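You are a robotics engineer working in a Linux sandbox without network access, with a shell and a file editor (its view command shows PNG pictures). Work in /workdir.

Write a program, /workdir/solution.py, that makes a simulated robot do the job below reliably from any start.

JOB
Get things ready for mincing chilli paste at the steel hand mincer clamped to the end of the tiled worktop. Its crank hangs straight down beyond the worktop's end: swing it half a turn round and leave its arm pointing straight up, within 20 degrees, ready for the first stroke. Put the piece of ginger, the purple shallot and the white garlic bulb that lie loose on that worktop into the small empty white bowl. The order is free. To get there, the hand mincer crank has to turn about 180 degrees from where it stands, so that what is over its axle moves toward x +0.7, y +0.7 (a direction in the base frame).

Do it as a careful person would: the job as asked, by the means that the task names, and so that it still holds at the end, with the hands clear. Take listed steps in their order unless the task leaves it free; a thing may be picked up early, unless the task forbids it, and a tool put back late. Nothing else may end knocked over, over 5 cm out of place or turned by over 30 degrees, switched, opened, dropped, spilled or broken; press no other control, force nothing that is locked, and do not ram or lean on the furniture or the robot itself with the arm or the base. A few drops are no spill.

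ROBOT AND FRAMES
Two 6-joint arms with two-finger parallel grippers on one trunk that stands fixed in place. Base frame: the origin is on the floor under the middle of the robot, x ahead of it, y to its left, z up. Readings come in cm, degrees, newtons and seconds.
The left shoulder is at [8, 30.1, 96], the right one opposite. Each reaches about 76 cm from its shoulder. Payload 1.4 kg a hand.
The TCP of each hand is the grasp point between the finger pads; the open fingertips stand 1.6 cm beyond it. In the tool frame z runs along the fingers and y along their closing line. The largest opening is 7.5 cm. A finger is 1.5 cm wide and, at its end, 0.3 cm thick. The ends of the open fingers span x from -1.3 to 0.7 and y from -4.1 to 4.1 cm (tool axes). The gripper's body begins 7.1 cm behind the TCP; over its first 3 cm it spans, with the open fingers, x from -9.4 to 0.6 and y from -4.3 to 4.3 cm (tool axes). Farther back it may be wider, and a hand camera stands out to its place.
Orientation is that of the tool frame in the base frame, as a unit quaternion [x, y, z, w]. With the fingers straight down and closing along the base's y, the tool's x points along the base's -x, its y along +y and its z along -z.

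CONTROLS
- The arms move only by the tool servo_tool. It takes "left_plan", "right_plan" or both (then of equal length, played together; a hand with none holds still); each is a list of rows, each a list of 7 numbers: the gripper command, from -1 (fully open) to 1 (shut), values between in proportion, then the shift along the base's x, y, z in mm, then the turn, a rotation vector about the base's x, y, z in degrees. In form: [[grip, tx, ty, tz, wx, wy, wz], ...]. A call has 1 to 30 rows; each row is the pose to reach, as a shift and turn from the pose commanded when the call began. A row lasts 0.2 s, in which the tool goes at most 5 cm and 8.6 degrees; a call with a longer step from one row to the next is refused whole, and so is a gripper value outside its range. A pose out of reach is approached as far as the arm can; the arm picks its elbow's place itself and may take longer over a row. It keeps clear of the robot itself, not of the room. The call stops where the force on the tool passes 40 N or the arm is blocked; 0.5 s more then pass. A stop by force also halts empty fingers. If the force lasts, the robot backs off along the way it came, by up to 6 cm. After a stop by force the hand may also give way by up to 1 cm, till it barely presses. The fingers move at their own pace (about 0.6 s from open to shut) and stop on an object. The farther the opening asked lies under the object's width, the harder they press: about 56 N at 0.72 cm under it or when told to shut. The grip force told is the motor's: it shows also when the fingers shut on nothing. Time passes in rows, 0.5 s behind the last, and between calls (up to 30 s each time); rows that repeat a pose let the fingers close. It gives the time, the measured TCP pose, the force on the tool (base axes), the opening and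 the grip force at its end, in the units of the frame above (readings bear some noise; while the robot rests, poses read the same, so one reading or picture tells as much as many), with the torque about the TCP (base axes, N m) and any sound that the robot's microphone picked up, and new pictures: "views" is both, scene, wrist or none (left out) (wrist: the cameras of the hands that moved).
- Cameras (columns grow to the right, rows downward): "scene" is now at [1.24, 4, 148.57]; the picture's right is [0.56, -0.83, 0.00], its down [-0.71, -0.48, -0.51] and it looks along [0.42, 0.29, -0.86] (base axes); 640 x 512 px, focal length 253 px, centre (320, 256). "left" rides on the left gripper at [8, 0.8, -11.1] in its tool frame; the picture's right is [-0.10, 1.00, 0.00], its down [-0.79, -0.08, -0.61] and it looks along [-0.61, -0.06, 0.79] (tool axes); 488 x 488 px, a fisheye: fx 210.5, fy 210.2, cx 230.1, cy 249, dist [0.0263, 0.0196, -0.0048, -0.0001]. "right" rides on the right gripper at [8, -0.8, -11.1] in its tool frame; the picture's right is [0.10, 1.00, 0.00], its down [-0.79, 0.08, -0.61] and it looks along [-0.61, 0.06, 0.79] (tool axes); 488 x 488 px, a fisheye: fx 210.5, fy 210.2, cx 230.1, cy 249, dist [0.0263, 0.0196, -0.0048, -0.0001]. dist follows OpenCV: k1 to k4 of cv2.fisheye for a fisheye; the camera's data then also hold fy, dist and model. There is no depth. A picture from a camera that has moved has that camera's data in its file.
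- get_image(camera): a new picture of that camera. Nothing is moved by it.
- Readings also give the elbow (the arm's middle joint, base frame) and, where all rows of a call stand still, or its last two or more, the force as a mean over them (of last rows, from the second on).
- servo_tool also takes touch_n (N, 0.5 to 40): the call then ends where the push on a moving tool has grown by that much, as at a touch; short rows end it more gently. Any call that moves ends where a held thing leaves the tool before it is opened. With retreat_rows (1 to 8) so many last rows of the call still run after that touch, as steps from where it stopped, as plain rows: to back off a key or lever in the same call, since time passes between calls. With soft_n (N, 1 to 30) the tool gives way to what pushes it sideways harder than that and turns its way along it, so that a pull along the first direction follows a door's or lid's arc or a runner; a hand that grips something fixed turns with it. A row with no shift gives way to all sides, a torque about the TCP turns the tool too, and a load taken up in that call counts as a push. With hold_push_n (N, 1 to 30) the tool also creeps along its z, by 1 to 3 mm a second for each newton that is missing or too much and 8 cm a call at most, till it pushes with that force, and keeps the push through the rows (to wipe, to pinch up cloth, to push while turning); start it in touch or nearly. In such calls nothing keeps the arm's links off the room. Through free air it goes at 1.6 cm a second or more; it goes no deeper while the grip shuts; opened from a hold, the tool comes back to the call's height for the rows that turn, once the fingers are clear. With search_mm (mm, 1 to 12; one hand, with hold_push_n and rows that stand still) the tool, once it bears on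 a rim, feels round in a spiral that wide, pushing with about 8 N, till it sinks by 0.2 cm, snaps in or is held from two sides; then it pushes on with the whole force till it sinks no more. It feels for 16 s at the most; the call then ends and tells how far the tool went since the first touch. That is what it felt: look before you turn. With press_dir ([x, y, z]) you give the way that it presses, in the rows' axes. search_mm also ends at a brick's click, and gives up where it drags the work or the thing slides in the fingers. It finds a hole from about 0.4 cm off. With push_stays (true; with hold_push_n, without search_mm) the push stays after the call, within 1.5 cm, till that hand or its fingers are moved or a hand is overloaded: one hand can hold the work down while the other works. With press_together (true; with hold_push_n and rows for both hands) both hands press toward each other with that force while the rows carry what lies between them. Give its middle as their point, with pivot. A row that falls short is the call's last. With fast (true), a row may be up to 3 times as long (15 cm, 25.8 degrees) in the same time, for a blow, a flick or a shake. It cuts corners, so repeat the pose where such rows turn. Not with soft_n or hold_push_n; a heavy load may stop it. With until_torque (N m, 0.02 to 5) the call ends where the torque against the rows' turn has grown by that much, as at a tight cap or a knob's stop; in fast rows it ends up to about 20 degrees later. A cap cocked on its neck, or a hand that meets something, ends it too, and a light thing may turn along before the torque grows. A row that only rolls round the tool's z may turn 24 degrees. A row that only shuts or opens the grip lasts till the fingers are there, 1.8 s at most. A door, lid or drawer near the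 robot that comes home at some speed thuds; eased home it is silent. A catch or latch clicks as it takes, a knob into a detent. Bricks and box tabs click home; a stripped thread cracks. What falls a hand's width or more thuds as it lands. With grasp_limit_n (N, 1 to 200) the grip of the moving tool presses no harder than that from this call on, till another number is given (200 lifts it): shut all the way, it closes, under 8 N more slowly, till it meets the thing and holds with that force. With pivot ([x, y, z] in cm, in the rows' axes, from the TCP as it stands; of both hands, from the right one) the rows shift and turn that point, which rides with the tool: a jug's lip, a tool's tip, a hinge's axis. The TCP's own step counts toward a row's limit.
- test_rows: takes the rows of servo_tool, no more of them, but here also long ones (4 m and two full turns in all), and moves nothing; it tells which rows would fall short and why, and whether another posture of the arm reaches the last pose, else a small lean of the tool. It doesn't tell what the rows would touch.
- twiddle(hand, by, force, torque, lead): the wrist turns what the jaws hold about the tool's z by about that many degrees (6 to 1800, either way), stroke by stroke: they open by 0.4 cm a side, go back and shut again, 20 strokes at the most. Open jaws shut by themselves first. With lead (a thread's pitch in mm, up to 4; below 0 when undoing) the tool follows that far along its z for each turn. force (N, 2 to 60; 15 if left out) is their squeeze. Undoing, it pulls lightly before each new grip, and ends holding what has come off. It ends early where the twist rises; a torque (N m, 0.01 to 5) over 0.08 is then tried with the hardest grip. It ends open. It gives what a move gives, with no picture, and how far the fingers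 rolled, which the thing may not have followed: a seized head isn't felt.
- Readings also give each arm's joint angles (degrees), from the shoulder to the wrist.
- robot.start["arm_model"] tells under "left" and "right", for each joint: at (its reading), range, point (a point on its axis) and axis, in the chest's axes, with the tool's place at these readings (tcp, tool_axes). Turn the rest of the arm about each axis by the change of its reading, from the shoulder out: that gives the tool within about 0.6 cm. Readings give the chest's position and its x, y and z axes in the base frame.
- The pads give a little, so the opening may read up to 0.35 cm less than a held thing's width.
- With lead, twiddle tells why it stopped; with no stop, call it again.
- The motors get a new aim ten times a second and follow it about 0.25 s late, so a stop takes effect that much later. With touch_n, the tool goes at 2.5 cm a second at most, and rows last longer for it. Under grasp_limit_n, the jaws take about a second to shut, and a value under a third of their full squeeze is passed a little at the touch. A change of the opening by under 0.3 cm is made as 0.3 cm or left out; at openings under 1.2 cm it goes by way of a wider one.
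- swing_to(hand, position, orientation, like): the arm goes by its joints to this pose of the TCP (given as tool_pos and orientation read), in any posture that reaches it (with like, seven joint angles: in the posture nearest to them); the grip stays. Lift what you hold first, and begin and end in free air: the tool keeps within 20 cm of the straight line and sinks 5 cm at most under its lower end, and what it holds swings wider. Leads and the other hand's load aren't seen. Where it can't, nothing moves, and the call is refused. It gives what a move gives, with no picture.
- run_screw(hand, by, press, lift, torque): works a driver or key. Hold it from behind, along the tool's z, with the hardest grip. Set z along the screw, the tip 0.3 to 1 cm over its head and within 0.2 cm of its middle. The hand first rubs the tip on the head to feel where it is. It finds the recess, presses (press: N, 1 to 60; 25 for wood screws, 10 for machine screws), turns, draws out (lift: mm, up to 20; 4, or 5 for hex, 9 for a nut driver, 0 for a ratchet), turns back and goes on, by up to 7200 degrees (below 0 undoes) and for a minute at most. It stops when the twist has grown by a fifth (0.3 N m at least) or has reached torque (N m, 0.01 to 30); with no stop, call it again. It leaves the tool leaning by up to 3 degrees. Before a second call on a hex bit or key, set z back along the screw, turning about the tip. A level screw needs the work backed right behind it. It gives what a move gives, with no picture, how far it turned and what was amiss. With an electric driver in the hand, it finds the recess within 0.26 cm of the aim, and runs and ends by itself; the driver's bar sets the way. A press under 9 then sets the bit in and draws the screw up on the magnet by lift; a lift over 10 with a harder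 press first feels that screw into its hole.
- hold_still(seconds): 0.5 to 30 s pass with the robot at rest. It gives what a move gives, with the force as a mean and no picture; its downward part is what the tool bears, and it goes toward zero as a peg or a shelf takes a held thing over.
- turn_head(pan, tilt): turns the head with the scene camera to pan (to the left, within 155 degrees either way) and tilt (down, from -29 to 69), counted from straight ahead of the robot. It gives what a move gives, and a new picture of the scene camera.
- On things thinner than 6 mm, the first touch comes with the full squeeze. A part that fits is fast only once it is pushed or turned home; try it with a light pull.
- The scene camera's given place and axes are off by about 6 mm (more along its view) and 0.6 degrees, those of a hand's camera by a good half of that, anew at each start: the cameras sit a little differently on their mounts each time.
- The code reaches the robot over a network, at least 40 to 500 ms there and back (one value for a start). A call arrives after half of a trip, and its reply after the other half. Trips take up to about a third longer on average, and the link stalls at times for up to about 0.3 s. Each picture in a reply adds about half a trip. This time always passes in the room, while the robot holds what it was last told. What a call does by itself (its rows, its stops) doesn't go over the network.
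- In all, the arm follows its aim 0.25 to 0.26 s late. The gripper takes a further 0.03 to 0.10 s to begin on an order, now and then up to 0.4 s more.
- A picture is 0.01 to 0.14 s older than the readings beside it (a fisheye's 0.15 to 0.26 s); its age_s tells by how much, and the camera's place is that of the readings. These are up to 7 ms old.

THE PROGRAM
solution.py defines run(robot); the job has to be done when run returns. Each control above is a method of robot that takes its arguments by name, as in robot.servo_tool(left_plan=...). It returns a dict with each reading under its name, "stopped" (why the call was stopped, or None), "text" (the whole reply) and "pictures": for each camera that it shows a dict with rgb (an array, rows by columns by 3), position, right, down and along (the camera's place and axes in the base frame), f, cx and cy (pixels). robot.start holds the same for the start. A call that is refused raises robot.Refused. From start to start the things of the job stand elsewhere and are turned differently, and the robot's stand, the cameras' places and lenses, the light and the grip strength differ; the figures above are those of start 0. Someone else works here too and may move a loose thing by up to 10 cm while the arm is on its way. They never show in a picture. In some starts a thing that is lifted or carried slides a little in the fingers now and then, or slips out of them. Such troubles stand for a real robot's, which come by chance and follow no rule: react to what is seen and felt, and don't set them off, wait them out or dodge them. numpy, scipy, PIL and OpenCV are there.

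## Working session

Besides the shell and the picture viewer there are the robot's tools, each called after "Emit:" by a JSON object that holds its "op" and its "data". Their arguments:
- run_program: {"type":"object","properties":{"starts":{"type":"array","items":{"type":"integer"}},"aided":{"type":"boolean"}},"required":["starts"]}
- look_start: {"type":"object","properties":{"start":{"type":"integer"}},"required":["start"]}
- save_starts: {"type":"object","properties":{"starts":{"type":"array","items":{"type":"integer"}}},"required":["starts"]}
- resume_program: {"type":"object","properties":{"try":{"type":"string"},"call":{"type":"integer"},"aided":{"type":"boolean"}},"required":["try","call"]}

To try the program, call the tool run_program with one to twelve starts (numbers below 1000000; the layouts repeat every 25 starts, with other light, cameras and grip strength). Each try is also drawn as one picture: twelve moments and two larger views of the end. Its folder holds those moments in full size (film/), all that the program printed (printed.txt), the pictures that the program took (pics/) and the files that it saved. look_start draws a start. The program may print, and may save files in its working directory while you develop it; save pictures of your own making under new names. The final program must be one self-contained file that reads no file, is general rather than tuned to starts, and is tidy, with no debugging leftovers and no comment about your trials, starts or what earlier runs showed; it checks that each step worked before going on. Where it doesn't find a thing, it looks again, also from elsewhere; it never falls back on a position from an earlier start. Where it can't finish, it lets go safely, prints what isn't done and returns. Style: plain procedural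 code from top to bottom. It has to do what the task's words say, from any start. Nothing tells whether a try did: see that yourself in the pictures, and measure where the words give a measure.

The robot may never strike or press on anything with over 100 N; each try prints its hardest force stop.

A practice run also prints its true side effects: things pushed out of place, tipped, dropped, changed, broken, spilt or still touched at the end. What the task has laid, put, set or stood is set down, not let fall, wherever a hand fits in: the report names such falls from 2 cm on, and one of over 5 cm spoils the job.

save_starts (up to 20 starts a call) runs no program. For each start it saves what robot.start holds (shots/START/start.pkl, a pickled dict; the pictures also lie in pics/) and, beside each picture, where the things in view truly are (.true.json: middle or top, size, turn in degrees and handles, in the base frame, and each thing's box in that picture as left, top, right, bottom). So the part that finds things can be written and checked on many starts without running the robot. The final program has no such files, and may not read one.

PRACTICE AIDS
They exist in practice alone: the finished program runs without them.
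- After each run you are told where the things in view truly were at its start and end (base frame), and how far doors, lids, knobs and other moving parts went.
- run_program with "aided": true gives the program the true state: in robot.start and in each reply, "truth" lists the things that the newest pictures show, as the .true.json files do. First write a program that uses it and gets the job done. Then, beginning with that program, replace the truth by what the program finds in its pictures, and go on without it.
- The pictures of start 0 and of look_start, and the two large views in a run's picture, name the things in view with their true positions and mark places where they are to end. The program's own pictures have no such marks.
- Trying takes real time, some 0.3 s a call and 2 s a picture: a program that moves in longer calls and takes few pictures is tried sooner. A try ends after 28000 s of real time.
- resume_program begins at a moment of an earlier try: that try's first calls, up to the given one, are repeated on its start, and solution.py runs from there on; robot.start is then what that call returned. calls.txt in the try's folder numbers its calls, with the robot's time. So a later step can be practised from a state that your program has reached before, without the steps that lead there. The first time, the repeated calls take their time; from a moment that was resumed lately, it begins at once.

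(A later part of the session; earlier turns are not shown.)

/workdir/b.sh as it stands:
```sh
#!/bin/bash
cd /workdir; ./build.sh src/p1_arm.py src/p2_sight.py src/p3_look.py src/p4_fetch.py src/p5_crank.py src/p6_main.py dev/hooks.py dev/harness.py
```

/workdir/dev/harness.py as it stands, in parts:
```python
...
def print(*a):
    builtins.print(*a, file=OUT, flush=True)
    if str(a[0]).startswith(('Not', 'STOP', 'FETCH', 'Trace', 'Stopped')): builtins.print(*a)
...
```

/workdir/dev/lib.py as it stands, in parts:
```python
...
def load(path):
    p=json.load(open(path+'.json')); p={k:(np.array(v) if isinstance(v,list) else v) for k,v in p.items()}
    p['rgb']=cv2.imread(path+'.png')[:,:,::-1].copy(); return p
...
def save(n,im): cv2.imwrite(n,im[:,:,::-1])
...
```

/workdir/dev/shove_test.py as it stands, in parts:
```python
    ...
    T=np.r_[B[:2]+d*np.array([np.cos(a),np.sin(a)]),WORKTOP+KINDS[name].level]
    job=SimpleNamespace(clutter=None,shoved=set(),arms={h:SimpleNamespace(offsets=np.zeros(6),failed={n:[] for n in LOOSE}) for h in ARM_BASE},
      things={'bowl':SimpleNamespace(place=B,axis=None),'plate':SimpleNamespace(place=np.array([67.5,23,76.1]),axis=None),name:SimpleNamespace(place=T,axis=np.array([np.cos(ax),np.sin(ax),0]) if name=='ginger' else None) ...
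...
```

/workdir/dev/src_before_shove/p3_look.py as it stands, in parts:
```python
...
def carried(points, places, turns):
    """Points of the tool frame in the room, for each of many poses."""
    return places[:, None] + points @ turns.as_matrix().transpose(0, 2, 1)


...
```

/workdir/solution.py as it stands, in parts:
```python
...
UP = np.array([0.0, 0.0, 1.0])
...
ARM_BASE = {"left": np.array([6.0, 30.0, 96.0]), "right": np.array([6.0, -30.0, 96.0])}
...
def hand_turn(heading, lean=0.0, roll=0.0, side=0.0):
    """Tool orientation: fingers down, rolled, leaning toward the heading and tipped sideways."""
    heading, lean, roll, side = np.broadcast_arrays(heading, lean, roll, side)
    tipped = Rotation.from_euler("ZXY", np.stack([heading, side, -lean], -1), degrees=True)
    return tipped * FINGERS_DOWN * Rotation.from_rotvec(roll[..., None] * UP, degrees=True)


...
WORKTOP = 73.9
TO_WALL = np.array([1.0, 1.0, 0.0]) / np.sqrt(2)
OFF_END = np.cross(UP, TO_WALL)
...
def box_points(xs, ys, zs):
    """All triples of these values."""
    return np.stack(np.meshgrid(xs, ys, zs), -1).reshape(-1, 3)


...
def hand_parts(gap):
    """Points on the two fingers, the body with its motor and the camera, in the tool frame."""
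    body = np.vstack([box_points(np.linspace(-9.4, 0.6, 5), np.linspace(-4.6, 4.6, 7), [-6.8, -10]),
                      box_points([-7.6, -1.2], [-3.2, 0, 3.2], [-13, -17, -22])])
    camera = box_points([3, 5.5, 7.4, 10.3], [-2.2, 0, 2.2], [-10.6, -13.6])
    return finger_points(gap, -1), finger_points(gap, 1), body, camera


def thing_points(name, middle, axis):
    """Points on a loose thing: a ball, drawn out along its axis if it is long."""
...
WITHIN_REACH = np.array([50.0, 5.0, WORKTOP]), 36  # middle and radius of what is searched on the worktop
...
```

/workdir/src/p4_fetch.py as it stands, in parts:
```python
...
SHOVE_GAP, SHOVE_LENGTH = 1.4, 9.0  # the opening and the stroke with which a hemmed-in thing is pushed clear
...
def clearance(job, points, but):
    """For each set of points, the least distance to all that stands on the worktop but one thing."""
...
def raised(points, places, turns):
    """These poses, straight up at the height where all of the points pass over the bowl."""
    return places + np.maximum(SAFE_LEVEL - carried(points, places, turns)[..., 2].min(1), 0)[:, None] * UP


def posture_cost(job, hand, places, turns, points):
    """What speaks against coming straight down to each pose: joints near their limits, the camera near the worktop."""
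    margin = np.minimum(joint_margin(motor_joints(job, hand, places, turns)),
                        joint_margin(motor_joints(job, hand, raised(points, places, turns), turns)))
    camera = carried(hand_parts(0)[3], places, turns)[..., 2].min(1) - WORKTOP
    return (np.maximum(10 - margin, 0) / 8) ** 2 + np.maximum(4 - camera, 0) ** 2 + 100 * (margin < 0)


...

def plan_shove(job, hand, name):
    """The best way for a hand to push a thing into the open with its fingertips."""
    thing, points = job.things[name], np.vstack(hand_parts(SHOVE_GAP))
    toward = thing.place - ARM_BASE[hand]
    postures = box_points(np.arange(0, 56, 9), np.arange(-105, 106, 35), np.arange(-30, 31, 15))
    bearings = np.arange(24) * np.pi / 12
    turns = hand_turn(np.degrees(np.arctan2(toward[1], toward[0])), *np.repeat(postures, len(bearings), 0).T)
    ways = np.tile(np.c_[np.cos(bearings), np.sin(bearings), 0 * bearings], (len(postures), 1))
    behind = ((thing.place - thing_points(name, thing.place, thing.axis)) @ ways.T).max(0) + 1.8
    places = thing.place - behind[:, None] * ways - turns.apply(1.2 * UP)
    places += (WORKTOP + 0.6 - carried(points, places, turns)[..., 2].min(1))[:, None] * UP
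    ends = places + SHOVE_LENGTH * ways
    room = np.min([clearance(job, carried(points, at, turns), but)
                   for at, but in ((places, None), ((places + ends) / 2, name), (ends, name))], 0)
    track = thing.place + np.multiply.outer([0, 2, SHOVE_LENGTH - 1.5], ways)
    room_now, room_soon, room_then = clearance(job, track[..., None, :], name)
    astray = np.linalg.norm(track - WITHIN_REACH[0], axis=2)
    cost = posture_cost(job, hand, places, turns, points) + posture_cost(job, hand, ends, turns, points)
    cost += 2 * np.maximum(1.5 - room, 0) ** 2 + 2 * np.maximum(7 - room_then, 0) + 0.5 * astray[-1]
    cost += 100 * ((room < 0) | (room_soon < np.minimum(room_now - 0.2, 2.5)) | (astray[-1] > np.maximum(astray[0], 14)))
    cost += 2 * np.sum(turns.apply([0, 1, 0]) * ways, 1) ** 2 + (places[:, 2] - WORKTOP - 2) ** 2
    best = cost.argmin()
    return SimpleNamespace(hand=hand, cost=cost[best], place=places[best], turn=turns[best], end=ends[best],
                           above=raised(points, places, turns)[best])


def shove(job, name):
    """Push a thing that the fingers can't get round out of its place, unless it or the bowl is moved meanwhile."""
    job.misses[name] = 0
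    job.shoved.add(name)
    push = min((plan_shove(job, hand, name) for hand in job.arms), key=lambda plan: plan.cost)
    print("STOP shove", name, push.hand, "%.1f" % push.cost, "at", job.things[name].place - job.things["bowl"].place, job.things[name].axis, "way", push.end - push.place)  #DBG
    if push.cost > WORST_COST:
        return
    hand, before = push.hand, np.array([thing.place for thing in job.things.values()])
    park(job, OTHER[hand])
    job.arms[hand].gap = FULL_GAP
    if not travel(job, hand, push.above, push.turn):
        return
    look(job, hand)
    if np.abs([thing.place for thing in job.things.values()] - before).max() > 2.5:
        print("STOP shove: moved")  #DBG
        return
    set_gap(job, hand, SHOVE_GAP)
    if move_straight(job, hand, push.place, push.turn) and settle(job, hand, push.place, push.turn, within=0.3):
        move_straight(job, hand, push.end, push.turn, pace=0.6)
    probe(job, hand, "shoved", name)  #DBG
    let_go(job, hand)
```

```bash
cd /workdir; python3 - <<'P'
p='src/p4_fetch.py';s=open(p).read()
old=s[s.index("    room = np.min([clearance(job, carried(points, at"):s.index("    track = thing.place")]
s=s.replace(old,'''    # On the way the fingertips follow in the thing's track, which may lead under the bowl's rim.
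    checks = (points, places, None), (points[points[:, 2] < -1], (places + ends) / 2, name), (points, ends, name)
    room = np.min([clearance(job, carried(part, at, turns), but) for part, at, but in checks], 0)
''')
s=s.replace("""    cost += 100 * ((room < 0) | (room_soon < np.minimum(room_now - 0.2, 2.5)) | (astray[-1] > np.maximum(astray[0], 14)))
""","""    cost += 100 * ((room < 0) | (room_soon < np.minimum(room_now - 0.2, 2.5)) | (astray[-1] > astray[0].clip(14)))
""")
open(p,'w').write(s)
P
python3 dev/shove_test.py 54 | grep -E "shove 1[0-9][0-9]|hemmed| d 6"
python3 - <<'P'
import pickle,numpy as np
np.set_printoptions(suppress=True,linewidth=200,precision=1)
L=pickle.load(open('/workdir/runs/030_start59/log.pkl','rb'));h='right'
for i,e in enumerate(L):
    r=e['r'];kw=e['kw']
    if 'clock' in r and 140<r['clock']<166:
        pl=kw.get(h+'_plan')
        print(i,e['call'],r['clock'],'pos',r[h+'_tool_pos'],'F',r[h+'_contact_force'],'gap',r[h+'_finger_gap'],'J',np.array(r[h+'_joint angles']),'rows',None if pl is None else (len(pl),np.array(pl[-1])),e['TR']['shallot']['centre'])
P
```

```text
ginger B [63.1 -1.1] a 260 d 6.3 grasp 178 room -3.5 shove 16.9 right [-9.  0.] to [54.5 -7.3] then 4 room 1.0 1.3s
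ginger B [66.8  4.1] a 288 d 8.5 grasp 273 room -1.4 shove 116.3 right [9. 0.] to [76.9 -4. ] then 123 room 1.9 1.3s
ginger B [59.6  5.3] a 159 d 6.9 grasp 166 room -2.1 shove 6.6 left [-4.5 -7.8] to [49.4  1.2] then 5 room 1.1 1.4s
shallot B [63.1 -1.1] a 283 d 6.7 grasp 143 room 0.8 shove 18.5 right [-9.  0.] to [57.1 -7.6] then 2 room 1.9 1.2s
shallot B [62.8  2.8] a 277 d 6.3 grasp 157 room -0.5 shove 17.3 right [-9.  0.] to [56.  -3.5] then 2 room 2.0 1.1s
ginger B [66.8  4.1] a 206 d 6.3 grasp 179 room -3.1 shove 10.8 right [-6.4  6.4] to [55.8  6.6] then 3 room 1.1 1.2s
garlic B [59.6  5.3] a 276 d 6.4 grasp 25 room 0.8 shove 13.8 right [-9.  0.] to [52.8 -1.1] then 2 room 1.7 1.1s
ginger B [63.1 -1.1] a 254 d 6.2 grasp 179 room -3.4 shove 15.7 right [-8.7  2.3] to [54.2 -5.2] then 4 room 1.2 1.1s
garlic B [66.5 -5.5] a 86 d 8.4 grasp 125 room 1.6 shove 115.0 left [8.7 2.3] to [74.3  4.8] then 123 room 2.2 1.1s
ginger B [59.9 -4.5] a 262 d 6.4 grasp 176 room -3.0 shove 16.9 right [-9.  0.] to [ 51.5 -10.8] then 4 room 1.2 1.1s
hemmed 30 of 54 shovable 28 then free 28
86 servo_tool 145.7 pos [39.48, 7.53, 82.81] F [-7.3, -10.8, -0.4] gap 6.19 J [  53.8   58.     0.    53.2   69.4   92.  -101.8] rows (24, array([  -0.7,  112.9,  429.9, -163.5,  -15.8,    8.2,  155.3])) [39.3, 7.6, 75.4]
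87 servo_tool 146.6 pos [39.48, 7.56, 82.83] F [-4.3, -5.7, -0.1] gap 6.19 J [  53.8   58.     0.    53.2   69.3   91.9 -101.8] rows (1, array([-0.7,  0. ,  0. ,  0. ,  0. ,  0. ,  0. ])) [39.3, 7.6, 75.4]
89 servo_tool 148.3 pos [39.47, 7.56, 82.78] F [-2.2, -5.2, 0.8] gap 6.19 J [  53.8   58.1    0.    53.2   69.3   91.9 -101.8] rows (1, array([-0.7,  0.4,  0.3, -0.2, -0.1,  0. ,  0.1])) [39.3, 7.6, 75.4]
90 servo_tool 149.6 pos [39.72, 7.78, 79.05] F [-4.6, -6.2, 1.1] gap 6.19 J [  53.8   60.8    0.    56.7   62.6   91.9 -101.8] rows (3, array([ -0.7,  -0.1,  -0.2, -40.4,   0. ,  -0. ,  -0. ])) [39.3, 7.6, 75.4]
91 servo_tool 150.5 pos [39.67, 7.81, 79.05] F [-1.2, -2.9, 2.0] gap 6.19 J [  53.8   60.8    0.    56.7   62.6   91.9 -101.8] rows (1, array([-0.7,  0. ,  0. ,  0. ,  0. ,  0. ,  0. ])) [39.3, 7.6, 75.4]
93 servo_tool 152.4 pos [39.62, 7.98, 76.07] F [-0.8, -1.6, 1.9] gap 6.19 J [  54.    63.5    0.    58.4   58.1   91.9 -101.7] rows (3, array([ -0.7,  -0.9,   0.1, -30.7,  -0.1,  -0. ,   0.1])) [39.3, 7.6, 75.4]
94 servo_tool 153.5 pos [39.59, 7.98, 76.05] F [4.5, 4.9, 5.3] gap 6.19 J [  54.2   63.2    0.    59.    57.6   92.4 -101.7] rows (2, array([-0.7, -2. , -1.5, -7.2,  0. , -0. ,  0. ])) [39.3, 7.6, 75.4]
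95 servo_tool 154.6 pos [39.56, 7.96, 76.06] F [4.0, 6.3, 5.9] gap 6.19 J [  54.4   62.6    0.    60.5   56.3   92.9 -101.6] rows (2, array([-0.7, -1.7, -1.4, -7. ,  0. , -0. ,  0. ])) [39.3, 7.6, 75.4]
96 servo_tool 155.5 pos [39.55, 7.94, 76.09] F [3.8, 5.6, 6.9] gap 6.19 J [  54.4   61.9    0.    61.7   55.2   93.1 -101.6] rows (1, array([-0.7, -1.4, -1.1, -0.9,  0. , -0. ,  0. ])) [39.3, 7.6, 75.4]
97 servo_tool 156.4 pos [39.47, 7.99, 76.09] F [4.5, 5.7, 6.0] gap 6.19 J [  54.5   61.7    0.    62.2   54.8   93.1 -101.6] rows (1, array([-0.7, -1.2, -0.8,  0. ,  0. , -0. ,  0. ])) [39.3, 7.6, 75.4]
98 servo_tool 158.2 pos [39.76, 8.34, 76.15] F [0.0, 0.3, 6.4] gap 7.29 J [  54.4   61.8    0.    61.9   54.    92.9 -101.7] rows (4, array([-0.9,  0. ,  0. ,  0. ,  0. ,  0. ,  0. ])) [39.3, 7.6, 75.4]
100 servo_tool 160.2 pos [39.65, 8.06, 76.71] F [4.5, 5.4, -2.6] gap 7.31 J [  54.3   61.2    0.    61.6   55.5   93.  -101.8] rows (5, array([-0.9, 10.4, 10.6, 38.1,  2.3, -2.5, -0. ])) [39.3, 7.6, 75.4]
101 servo_tool 161.9 pos [39.48, 7.88, 79.55] F [0.2, 1.2, -1.6] gap 7.31 J [  54.4   58.4    0.    60.3   60.    93.  -101.8] rows (4, array([-0.9, -1.1, -0.9, 30.4,  0. , -0. ,  0. ])) [39.3, 7.6, 75.4]
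103 servo_tool 163.4 pos [39.31, 7.61, 82.07] F [-2.7, -3.6, -3.0] gap 7.31 J [  54.4   57.1    0.    56.9   65.9   93.1 -101.8] rows (2, array([-0.9, -1.7, -3.7, 25.3, -1. ,  0.4, -0. ])) [39.3, 7.6, 75.4]
```

```bash
cd /workdir; python3 - <<'P'
import pickle,numpy as np
from PIL import Image
np.set_printoptions(suppress=True,linewidth=200,precision=2)
L=pickle.load(open('/workdir/runs/030_start59/log.pkl','rb'));h='right'
ims=[]
for i in range(86,135):
    e=L[i];r=e['r']
    if e['call']=='get_image' and h in r['pictures']: ims.append((i,np.asarray(r['pictures'][h]['rgb'])))
    if 'clock' in r and r['clock']>179 and i<130: print(i,r['clock'],r[h+'_tool_pos'],r[h+'_contact_force'],r[h+'_finger_gap'],np.array(r[h+'_joint angles']))
print([i for i,_ in ims])
sel=[im for i,im in ims if i in (92,99)]+[im for i,im in ims if i>105][1:3]
Image.fromarray(np.hstack([im[130:450,80:400] for im in sel])).resize((1600,400)).save('/tmp/b.png')
P
```

```text
113 179.6 [29.86, -36.14, 99.47] [3.6, -1.1, 2.0] 7.31 [-12.4  -5.8   0.  105.9  69.5  89.8 -12.5]
114 185.1 [29.84, -36.15, 99.45] [4.1, 0.2, 0.9] 7.31 [-12.4  -5.9   0.  105.9  69.5  89.8 -12.5]
115 186.2 [29.84, -36.15, 99.45] [2.5, 1.3, 0.6] 7.31 [-12.4  -5.9   0.  106.   69.5  89.8 -12.5]
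117 187.9 [29.84, -36.15, 99.45] [2.7, -0.6, 1.8] 7.31 [-12.4  -5.9   0.  106.   69.5  89.8 -12.5]
118 189.2 [29.83, -36.15, 99.45] [1.9, -0.8, 1.1] 7.31 [-12.4  -5.9   0.  106.   69.5  89.8 -12.5]
119 190.2 [29.83, -36.15, 99.44] [3.2, -0.2, 0.5] 7.31 [-12.4  -5.9   0.  106.   69.5  89.8 -12.5]
121 192.2 [29.82, -36.15, 99.44] [1.6, 0.5, 2.1] 7.31 [-12.4  -5.9   0.  106.   69.5  89.8 -12.5]
122 193.3 [29.82, -36.15, 99.44] [2.4, -0.4, 1.2] 7.31 [-12.4  -5.9   0.  106.   69.5  89.8 -12.5]
123 194.3 [29.82, -36.15, 99.44] [3.3, -0.8, 1.5] 7.31 [-12.4  -5.9   0.  106.   69.5  89.8 -12.5]
125 199.0 [29.81, -36.16, 99.43] [2.4, 0.0, 1.9] 7.31 [-12.4  -5.9   0.  106.   69.5  89.8 -12.5]
126 200.9 [29.79, -36.16, 99.44] [2.7, 0.5, 1.0] 7.31 [-12.4  -5.9   0.  106.1  69.5  89.8 -12.5]
128 204.2 [29.78, -36.16, 99.43] [1.2, 1.2, 1.7] 7.31 [-12.5  -5.9   0.  106.1  69.5  89.8 -12.5]
129 205.2 [29.78, -36.16, 99.43] [2.1, -0.1, 1.2] 7.31 [-12.5  -5.9   0.  106.1  69.4  89.8 -12.5]
[88, 92, 99, 102, 107, 110]
```

View /tmp/b.png

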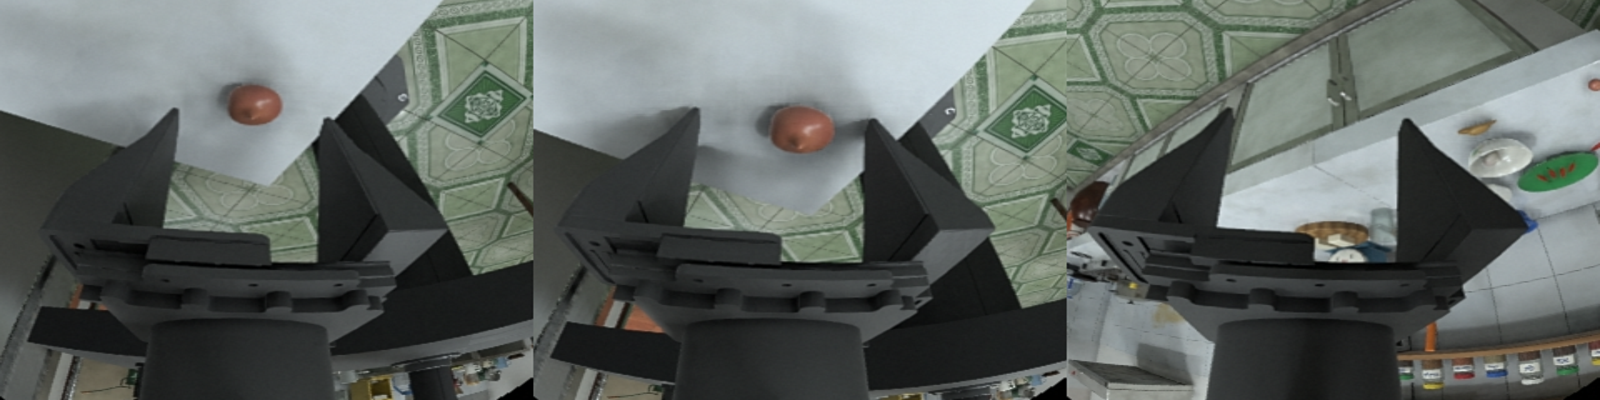

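```bash
cd /workdir; grep -n "job.marks" src/*.py | cut -c1-170; python3 - <<'P'
p='src/p4_fetch.py';s=open(p).read()
a=s.index('def plan_shove');b=s.index('def shove(')
s=s[:a]+'''def track_cost(job, name, ways):
    """What speaks against sliding a thing along each way: other things, the worktop's edges, a place out of reach."""
    track = job.things[name].place + np.multiply.outer([0, 2, SHOVE_LENGTH - 1.5], ways)
    room_now, room_soon, room_then = clearance(job, track[..., None, :], name)
    astray = np.linalg.norm(track - WITHIN_REACH[0], axis=2)
    to_edges = np.array([-TO_WALL, OFF_END]).T
    outermost = (np.array([mark.place for mark in job.marks]) @ to_edges).max(0)
    barred = (room_soon < np.minimum(room_now - 0.2, 2.5)) | (astray[-1] > np.maximum(astray[0], 14))
    barred |= (track[-1] @ to_edges > outermost + 0.5).any(1)
    return 2 * np.maximum(7 - room_then, 0) + 0.5 * astray[-1] + 100 * barred


def plan_shove(job, hand, name):
    """The best way for a hand to push a thing into the open with its fingertips."""
    thing, points = job.things[name], np.vstack(hand_parts(SHOVE_GAP))
    toward = thing.place - ARM_BASE[hand]
    postures = box_points(np.arange(0, 56, 9), np.arange(-105, 106, 35), np.arange(-30, 31, 15))
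    bearings = np.arange(24) * np.pi / 12
    turns = hand_turn(np.degrees(np.arctan2(toward[1], toward[0])), *np.repeat(postures, len(bearings), 0).T)
    ways = np.tile(np.c_[np.cos(bearings), np.sin(bearings), 0 * bearings], (len(postures), 1))
    behind = ((thing.place - thing_points(name, thing.place, thing.axis)) @ ways.T).max(0) + 1.8
    places = thing.place - behind[:, None] * ways - turns.apply(1.2 * UP)
    places += (WORKTOP + 0.6 - carried(points, places, turns)[..., 2].min(1))[:, None] * UP
    ends = places + SHOVE_LENGTH * ways
    # On the way the fingertips follow in the thing's track, which may lead under the bowl's rim.
    checks = (points, places, None), (points[points[:, 2] < -1], (places + ends) / 2, name), (points, ends, name)
    room = np.min([clearance(job, carried(part, at, turns), but) for part, at, but in checks], 0)
    cost = posture_cost(job, hand, places, turns, points) + posture_cost(job, hand, ends, turns, points)
    cost += track_cost(job, name, ways) + 2 * np.maximum(1.5 - room, 0) ** 2 + 100 * (room < 0)
    cost += 2 * np.sum(turns.apply([0, 1, 0]) * ways, 1) ** 2 + (places[:, 2] - WORKTOP - 2) ** 2
    best = cost.argmin()
    return SimpleNamespace(hand=hand, cost=cost[best], place=places[best], turn=turns[best], end=ends[best],
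                           above=raised(points, places, turns)[best])


'''+s[b:]
open(p,'w').write(s)
p='dev/shove_test.py';s=open(p).read()
s=s.replace("job=SimpleNamespace(clutter=None,","job=SimpleNamespace(marks=[SimpleNamespace(place=q) for q in (T,np.array([42,5,75.]),np.array([46,17,75.]))],clutter=None,")
open(p,'w').write(s)
P
python3 dev/shove_test.py 54 | grep -E "shove 1[0-9][0-9]|hemmed"; ./b.sh
cat >> solution.py <<'P'
def raise_crank(job): return True
P
```

```text
src/p2_sight.py:397:    first = np.array([mark.first for mark in job.marks]).reshape(-1, 3)
src/p2_sight.py:417:    guess = np.concatenate([job.errors[group[0]] for group in groups] + [mark.place for mark in job.marks])
src/p2_sight.py:421:    for mark, place in zip(job.marks, guess[cut:].reshape(-1, 3)):
src/p2_sight.py:435:        miss = np.linalg.norm(np.cross(job.marks[thing.mark].place - view.place, view.turn.apply(sight.ray)))
src/p2_sight.py:437:        job.marks.append(SimpleNamespace(first=sight.place, place=sight.place))
src/p2_sight.py:438:        thing = job.things[name] = SimpleNamespace(mark=len(job.marks) - 1, axis=None)
src/p3_look.py:75:        place = np.r_[job.marks[thing.mark].place[:2], WORKTOP + KINDS[name].level]
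src/p3_look.py:165:        thing.place = job.marks[thing.mark].place
src/p4_fetch.py:180:        print("  near", name, height, "shift", place - before, "off", true_pose(job, hand)[0] - place, "landmark", job.marks[job.things[name].mark].pl
ginger B [66.8  4.1] a 288 d 8.5 grasp 273 room -1.4 shove 116.3 right [9. 0.] to [76.9 -4. ] then 123 room 1.9 1.4s
ginger B [59.9 -4.5] a 291 d 9.3 grasp 121 room 0.2 shove 115.0 right [9. 0.] to [ 70.8 -13.2] then 123 room 2.3 1.4s
garlic B [66.5 -5.5] a 86 d 8.4 grasp 125 room 1.6 shove 115.0 left [8.7 2.3] to [74.3  4.8] then 123 room 2.2 1.3s
ginger B [59.9 -4.5] a 262 d 6.4 grasp 176 room -3.0 shove 116.9 right [-9.  0.] to [ 51.5 -10.8] then 4 room 1.2 1.5s
hemmed 30 of 54 shovable 26 then free 26
1471 solution.py
```

Emit:
{"op": "run_program", "data": {"starts": [53,58,61,62,63,64,65,66], "aided": true}}

```text
start 53: the program ran to its end; ended at 341 s after 198 calls; force stops 0; side effects: none; picture: runs/031_start53/film.png
truly, at the start (base frame, cm): hand mincer crank middle [58.4, 53.3, 79.6], turned to 0.0 degrees (shut 0.0, open 360.0); ginger middle [42.4, 12.6, 75.2], turned 55.0 degrees; sauce bowl middle [62.8, 2.8, 76.7], turned 129.0 degrees; shallot middle [37.1, 5.7, 75.4], turned 77.0 degrees; garlic middle [45.0, 3.2, 75.8], turned 81.0 degrees; chilli middle [53.6, 33.8, 74.4], turned 6.0 degrees; chilli middle [53.2, 28.5, 74.5], turned 165.0 degrees; chilli middle [58.5, 38.0, 74.5], turned -109.0 degrees; chilli middle [63.1, 27.2, 75.2], turned -150.0 degrees; chilli middle [65.6, 26.3, 75.3], turned 40.0 degrees
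truly, at the end (base frame, cm): hand mincer crank middle [58.4, 53.3, 79.6], turned to 0.0 degrees (shut 0.0, open 360.0); ginger middle [64.9, 2.6, 77.1], turned 96.0 degrees; sauce bowl middle [62.5, 2.6, 76.7], turned 129.0 degrees; shallot middle [62.8, -0.1, 76.7], turned -151.0 degrees; garlic middle [61.4, 3.1, 77.3], turned 5.0 degrees; chilli middle [53.6, 33.8, 74.4], turned 6.0 degrees; chilli middle [53.2, 28.5, 74.5], turned 165.0 degrees; chilli middle [58.5, 38.0, 74.5], turned -109.0 degrees; chilli middle [63.1, 27.2, 75.2], turned -150.0 degrees; chilli middle [65.6, 26.3, 75.3], turned 40.0 degrees; plastic dish middle [65.8, 24.8, 75.0], turned -135.0 degrees
truly, parts that move: hand mincer crank turns from 0 (shut) to 360 (open) degrees: 0 at the start, 0 to 0 on the way, 0 at the end
STOP-FAKE near ginger 119 7.3
FETCH FAILED ginger
FETCH FAILED ginger
FETCH FAILED ginger
STOP shove ginger left 4.6 at [-6.62  4.16 -4.25] [-0.71 -0.71  0.  ] way [-7.79 -4.5   0.  ]
STOP-REACH 187 ["right hand out of reach, approached as far as the arm can: row 1 (row 1: the arm can't take that pose from this posture; short by 0.0 cm and 3.0 degrees)"]

start 58: the program ran to its end; ended at 331 s after 226 calls; force stops 0; side effects: none; picture: runs/031_start58/film.png
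truly, at the start (base frame, cm): hand mincer crank middle [61.9, 49.8, 79.6], turned to 0.0 degrees (shut 0.0, open 360.0); ginger middle [43.2, 12.0, 75.2], turned -127.0 degrees; sauce bowl middle [60.9, 3.6, 76.7], turned 50.0 degrees; shallot middle [48.6, 9.2, 75.4], turned -71.0 degrees; garlic middle [48.6, -1.1, 75.8], turned 167.0 degrees; chilli middle [56.8, 24.9, 74.5], turned 165.0 degrees; chilli middle [57.1, 30.3, 74.4], turned 6.0 degrees; chilli middle [62.0, 34.5, 74.5], turned -109.0 degrees; chilli middle [66.7, 23.7, 75.2], turned -150.0 degrees
truly, at the end (base frame, cm): hand mincer crank middle [61.9, 49.8, 79.6], turned to 0.0 degrees (shut 0.0, open 360.0); ginger middle [60.2, 2.5, 78.6], turned -70.0 degrees; sauce bowl middle [60.9, 3.6, 76.7], turned 49.0 degrees; shallot middle [58.6, 4.4, 76.7], turned -107.0 degrees; garlic middle [63.4, 3.4, 77.3], turned -39.0 degrees; chilli middle [57.1, 30.3, 74.4], turned 6.0 degrees; chilli middle [56.8, 24.9, 74.5], turned 165.0 degrees; chilli middle [62.0, 34.5, 74.5], turned -109.0 degrees; chilli middle [66.7, 23.7, 75.2], turned -150.0 degrees
truly, parts that move: hand mincer crank turns from 0 (shut) to 360 (open) degrees: 0 at the start, 0 to 0 on the way, 0 at the end
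FETCH FAILED ginger
STOP-FAKE near ginger 191 7.9
FETCH FAILED ginger
FETCH FAILED ginger
FETCH FAILED ginger
STOP shove ginger right 2.8 at [-8.69 -1.29 -4.25] [0.19 0.98 0.  ] way [-4.5   7.79  0.  ]

start 61: the program ran to its end; ended at 208 s after 162 calls; force stops 0; side effects: none; picture: runs/031_start61/film.png
truly, at the start (base frame, cm): hand mincer crank middle [65.5, 53.3, 79.6], turned to 0.0 degrees (shut 0.0, open 360.0); ginger middle [54.1, 21.1, 75.2], turned -153.0 degrees; sauce bowl middle [65.0, 2.6, 76.7], turned -155.0 degrees; shallot middle [47.9, 13.7, 75.4], turned -14.0 degrees; garlic middle [46.2, 5.9, 75.8], turned 85.0 degrees; chilli middle [60.3, 28.5, 74.5], turned 165.0 degrees; chilli middle [60.7, 33.8, 74.4], turned 6.0 degrees
truly, at the end (base frame, cm): hand mincer crank middle [65.5, 53.3, 79.6], turned to 0.0 degrees (shut 0.0, open 360.0); ginger middle [64.3, 2.6, 78.2], turned -141.0 degrees; sauce bowl middle [65.3, 2.6, 76.7], turned -157.0 degrees; shallot middle [63.8, 5.2, 76.6], turned -88.0 degrees; garlic middle [67.5, 1.1, 77.4], turned -13.0 degrees; chilli middle [60.7, 33.8, 74.4], turned 6.0 degrees; chilli middle [60.3, 28.5, 74.5], turned 165.0 degrees; chilli middle [65.6, 38.0, 74.5], turned -109.0 degrees
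truly, parts that move: hand mincer crank turns from 0 (shut) to 360 (open) degrees: 0 at the start, 0 to 0 on the way, 0 at the end
STOP-FAKE near ginger 162 8.3
FETCH FAILED ginger

start 62: the program ran to its end; ended at 279 s after 161 calls; force stops 0; side effects: none; picture: runs/031_start62/film.png
truly, at the start (base frame, cm): hand mincer crank middle [69.0, 49.8, 79.6], turned to 0.0 degrees (shut 0.0, open 360.0); ginger middle [56.3, 13.6, 75.2], turned 91.0 degrees; sauce bowl middle [66.5, 1.1, 76.7], turned -123.0 degrees; shallot middle [47.3, 7.1, 75.4], turned 137.0 degrees; garlic middle [56.9, -6.6, 75.8], turned -155.0 degrees; chilli middle [63.8, 24.9, 74.5], turned 165.0 degrees; chilli middle [64.2, 30.3, 74.4], turned 6.0 degrees
truly, at the end (base frame, cm): hand mincer crank middle [69.0, 49.8, 79.6], turned to 0.0 degrees (shut 0.0, open 360.0); ginger middle [66.5, 2.2, 78.1], turned 42.0 degrees; sauce bowl middle [66.5, 1.1, 76.7], turned -123.0 degrees; shallot middle [69.4, 0.4, 76.6], turned 164.0 degrees; garlic middle [65.5, -1.3, 77.4], turned 167.0 degrees; chilli middle [64.2, 30.3, 74.4], turned 6.0 degrees; chilli middle [63.8, 24.9, 74.5], turned 165.0 degrees; chilli middle [69.1, 34.5, 74.5], turned -109.0 degrees
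truly, parts that move: hand mincer crank turns from 0 (shut) to 360 (open) degrees: 0 at the start, 0 to 0 on the way, 0 at the end; dry goods cupboard left door turns from 0 (shut) to 105 (open) degrees: 0 at the start, 0 to 0 on the way, 0 at the end
STOP-FAKE near ginger 122 7.7
FETCH FAILED ginger

start 63: the program ran to its end; ended at 195 s after 154 calls; force stops 0; side effects: none; picture: runs/031_start63/film.png
truly, at the start (base frame, cm): hand mincer crank middle [61.9, 49.8, 79.6], turned to 0.0 degrees (shut 0.0, open 360.0); ginger middle [51.8, 16.3, 75.2], turned -166.0 degrees; sauce bowl middle [63.1, -4.7, 76.7], turned 173.0 degrees; shallot middle [46.1, 8.3, 75.4], turned 34.0 degrees; garlic middle [48.1, -1.3, 75.8], turned 46.0 degrees; chilli middle [56.8, 24.9, 74.5], turned 165.0 degrees; chilli middle [57.1, 30.3, 74.4], turned 6.0 degrees; chilli middle [62.0, 34.5, 74.5], turned -109.0 degrees; chilli middle [66.7, 23.7, 75.2], turned -150.0 degrees; chilli middle [69.1, 22.8, 75.3], turned 40.0 degrees
truly, at the end (base frame, cm): hand mincer crank middle [61.9, 49.8, 79.6], turned to 0.0 degrees (shut 0.0, open 360.0); ginger middle [61.9, -4.6, 79.0], turned 131.0 degrees; sauce bowl middle [63.2, -4.7, 76.7], turned 174.0 degrees; shallot middle [60.5, -5.9, 76.8], turned -31.0 degrees; garlic middle [64.7, -3.9, 77.3], turned -85.0 degrees; chilli middle [57.1, 30.3, 74.4], turned 6.0 degrees; chilli middle [56.8, 24.9, 74.5], turned 165.0 degrees; chilli middle [62.0, 34.5, 74.5], turned -109.0 degrees; chilli middle [66.7, 23.7, 75.2], turned -150.0 degrees
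truly, parts that move: hand mincer crank turns from 0 (shut) to 360 (open) degrees: 0 at the start, 0 to 0 on the way, 0 at the end
STOP-FAKE near ginger 217 7.5
FETCH FAILED ginger

start 64: the program ran to its end; ended at 310 s after 217 calls; force stops 0; side effects: none; picture: runs/031_start64/film.png
truly, at the start (base frame, cm): hand mincer crank middle [69.0, 49.8, 79.6], turned to 0.0 degrees (shut 0.0, open 360.0); ginger middle [49.1, 5.5, 75.2], turned -140.0 degrees; sauce bowl middle [67.7, 0.2, 76.7], turned 123.0 degrees; shallot middle [61.6, 11.8, 75.4], turned 80.0 degrees; garlic middle [58.2, -7.4, 75.8], turned -87.0 degrees; chilli middle [63.8, 24.9, 74.5], turned 165.0 degrees; chilli middle [64.2, 30.3, 74.4], turned 6.0 degrees
truly, at the end (base frame, cm): hand mincer crank middle [69.0, 49.8, 79.6], turned to 0.0 degrees (shut 0.0, open 360.0); ginger middle [67.6, -0.9, 78.9], turned 118.0 degrees; sauce bowl middle [67.7, 0.2, 76.7], turned 123.0 degrees; shallot middle [66.1, -1.4, 76.6], turned -92.0 degrees; garlic middle [69.7, 1.9, 77.3], turned 4.0 degrees; chilli middle [64.2, 30.3, 74.4], turned 6.0 degrees; chilli middle [63.8, 24.9, 74.5], turned 165.0 degrees; chilli middle [69.1, 34.5, 74.5], turned -109.0 degrees
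truly, parts that move: hand mincer crank turns from 0 (shut) to 360 (open) degrees: 0 at the start, 0 to 0 on the way, 0 at the end
STOP-FAKE near ginger 192 8.1
FETCH FAILED ginger
FETCH FAILED ginger
FETCH FAILED ginger
STOP shove ginger left 5.0 at [-7.15  4.33 -4.25] [-0.56  0.83  0.  ] way [-7.79 -4.5   0.  ]

start 65: the program ran to its end; ended at 272 s after 163 calls; force stops 0; side effects: none; picture: runs/031_start65/film.png
truly, at the start (base frame, cm): hand mincer crank middle [61.9, 49.8, 79.6], turned to 0.0 degrees (shut 0.0, open 360.0); ginger middle [50.7, 13.0, 75.2], turned 27.0 degrees; sauce bowl middle [58.9, -6.3, 76.7], turned 130.0 degrees; shallot middle [53.5, 5.2, 75.4], turned 31.0 degrees; garlic middle [39.6, 3.5, 75.8], turned -39.0 degrees; chilli middle [56.8, 24.9, 74.5], turned 165.0 degrees; chilli middle [57.1, 30.3, 74.4], turned 6.0 degrees; chilli middle [62.0, 34.5, 74.5], turned -109.0 degrees; chilli middle [66.7, 23.7, 75.2], turned -150.0 degrees
truly, at the end (base frame, cm): hand mincer crank middle [61.9, 49.8, 79.6], turned to 0.0 degrees (shut 0.0, open 360.0); ginger middle [17.1, -1.9, 6.2], turned -83.0 degrees; sauce bowl middle [58.8, -6.3, 76.7], turned 130.0 degrees; shallot middle [61.5, -7.6, 76.8], turned -11.0 degrees; garlic middle [57.6, -6.8, 77.3], turned -52.0 degrees; chilli middle [57.1, 30.3, 74.4], turned 6.0 degrees; chilli middle [56.8, 24.9, 74.5], turned 165.0 degrees; orange half middle [84.0, 2.7, 76.3], turned -135.0 degrees; chilli middle [69.9, 20.2, 75.3], turned -131.0 degrees; chilli middle [72.4, 19.0, 75.2], turned 62.0 degrees; plastic dish middle [69.3, 21.2, 75.0], turned -135.0 degrees; chilli middle [62.0, 34.5, 74.5], turned -109.0 degrees; chilli middle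 [66.7, 23.7, 75.2], turned -150.0 degrees; chilli middle [69.1, 22.8, 75.3], turned 40.0 degrees; plate middle [87.0, 5.7, 75.0], turned -135.0 degrees; orange half middle [85.9, 9.7, 76.3], turned -135.0 degrees
truly, parts that move: hand mincer crank turns from 0 (shut) to 360 (open) degrees: 0 at the start, 0 to 0 on the way, 0 at the end
STOP-FAKE near ginger 207 8.4
FETCH FAILED ginger
Not done: the ginger is not seen in the bowl.

start 66: the program ran to its end; ended at 276 s after 170 calls; force stops 0; side effects: ginger on the floor; picture: runs/031_start66/film.png
truly, at the start (base frame, cm): hand mincer crank middle [61.9, 49.8, 79.6], turned to 0.0 degrees (shut 0.0, open 360.0); ginger middle [54.4, 14.4, 75.2], turned 118.0 degrees; sauce bowl middle [60.0, -6.6, 76.7], turned 140.0 degrees; shallot middle [48.5, 8.5, 75.4], turned 48.0 degrees; garlic middle [54.7, 3.4, 75.8], turned -179.0 degrees; chilli middle [56.8, 24.9, 74.5], turned 165.0 degrees; chilli middle [57.1, 30.3, 74.4], turned 6.0 degrees; chilli middle [62.0, 34.5, 74.5], turned -109.0 degrees; chilli middle [66.7, 23.7, 75.2], turned -150.0 degrees
truly, at the end (base frame, cm): hand mincer crank middle [61.9, 49.8, 79.6], turned to 0.0 degrees (shut 0.0, open 360.0); ginger middle [39.2, -10.7, 1.6], turned -7.0 degrees; sauce bowl middle [60.0, -6.6, 76.7], turned 140.0 degrees; shallot middle [58.9, -4.6, 76.6], turned 58.0 degrees; garlic middle [60.0, -9.0, 77.3], turned -133.0 degrees; chilli middle [56.8, 24.9, 74.5], turned 165.0 degrees; orange half middle [84.0, 2.7, 76.3], turned -135.0 degrees; chilli middle [69.9, 20.2, 75.3], turned -131.0 degrees; chilli middle [62.0, 34.5, 74.5], turned -109.0 degrees; chilli middle [72.4, 19.0, 75.2], turned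 62.0 degrees; plastic dish middle [69.3, 21.2, 75.0], turned -135.0 degrees; chilli middle [66.7, 23.7, 75.2], turned -150.0 degrees; chilli middle [69.1, 22.8, 75.3], turned 40.0 degrees; plate middle [87.0, 5.7, 75.0], turned -135.0 degrees; orange half middle [85.9, 9.7, 76.3], turned -135.0 degrees
truly, parts that move: hand mincer crank turns from 0 (shut) to 360 (open) degrees: 0 at the start, 0 to 0 on the way, 0 at the end
STOP-FAKE near ginger 158 8.4
FETCH FAILED ginger
Not done: the ginger is not seen in the bowl.
```

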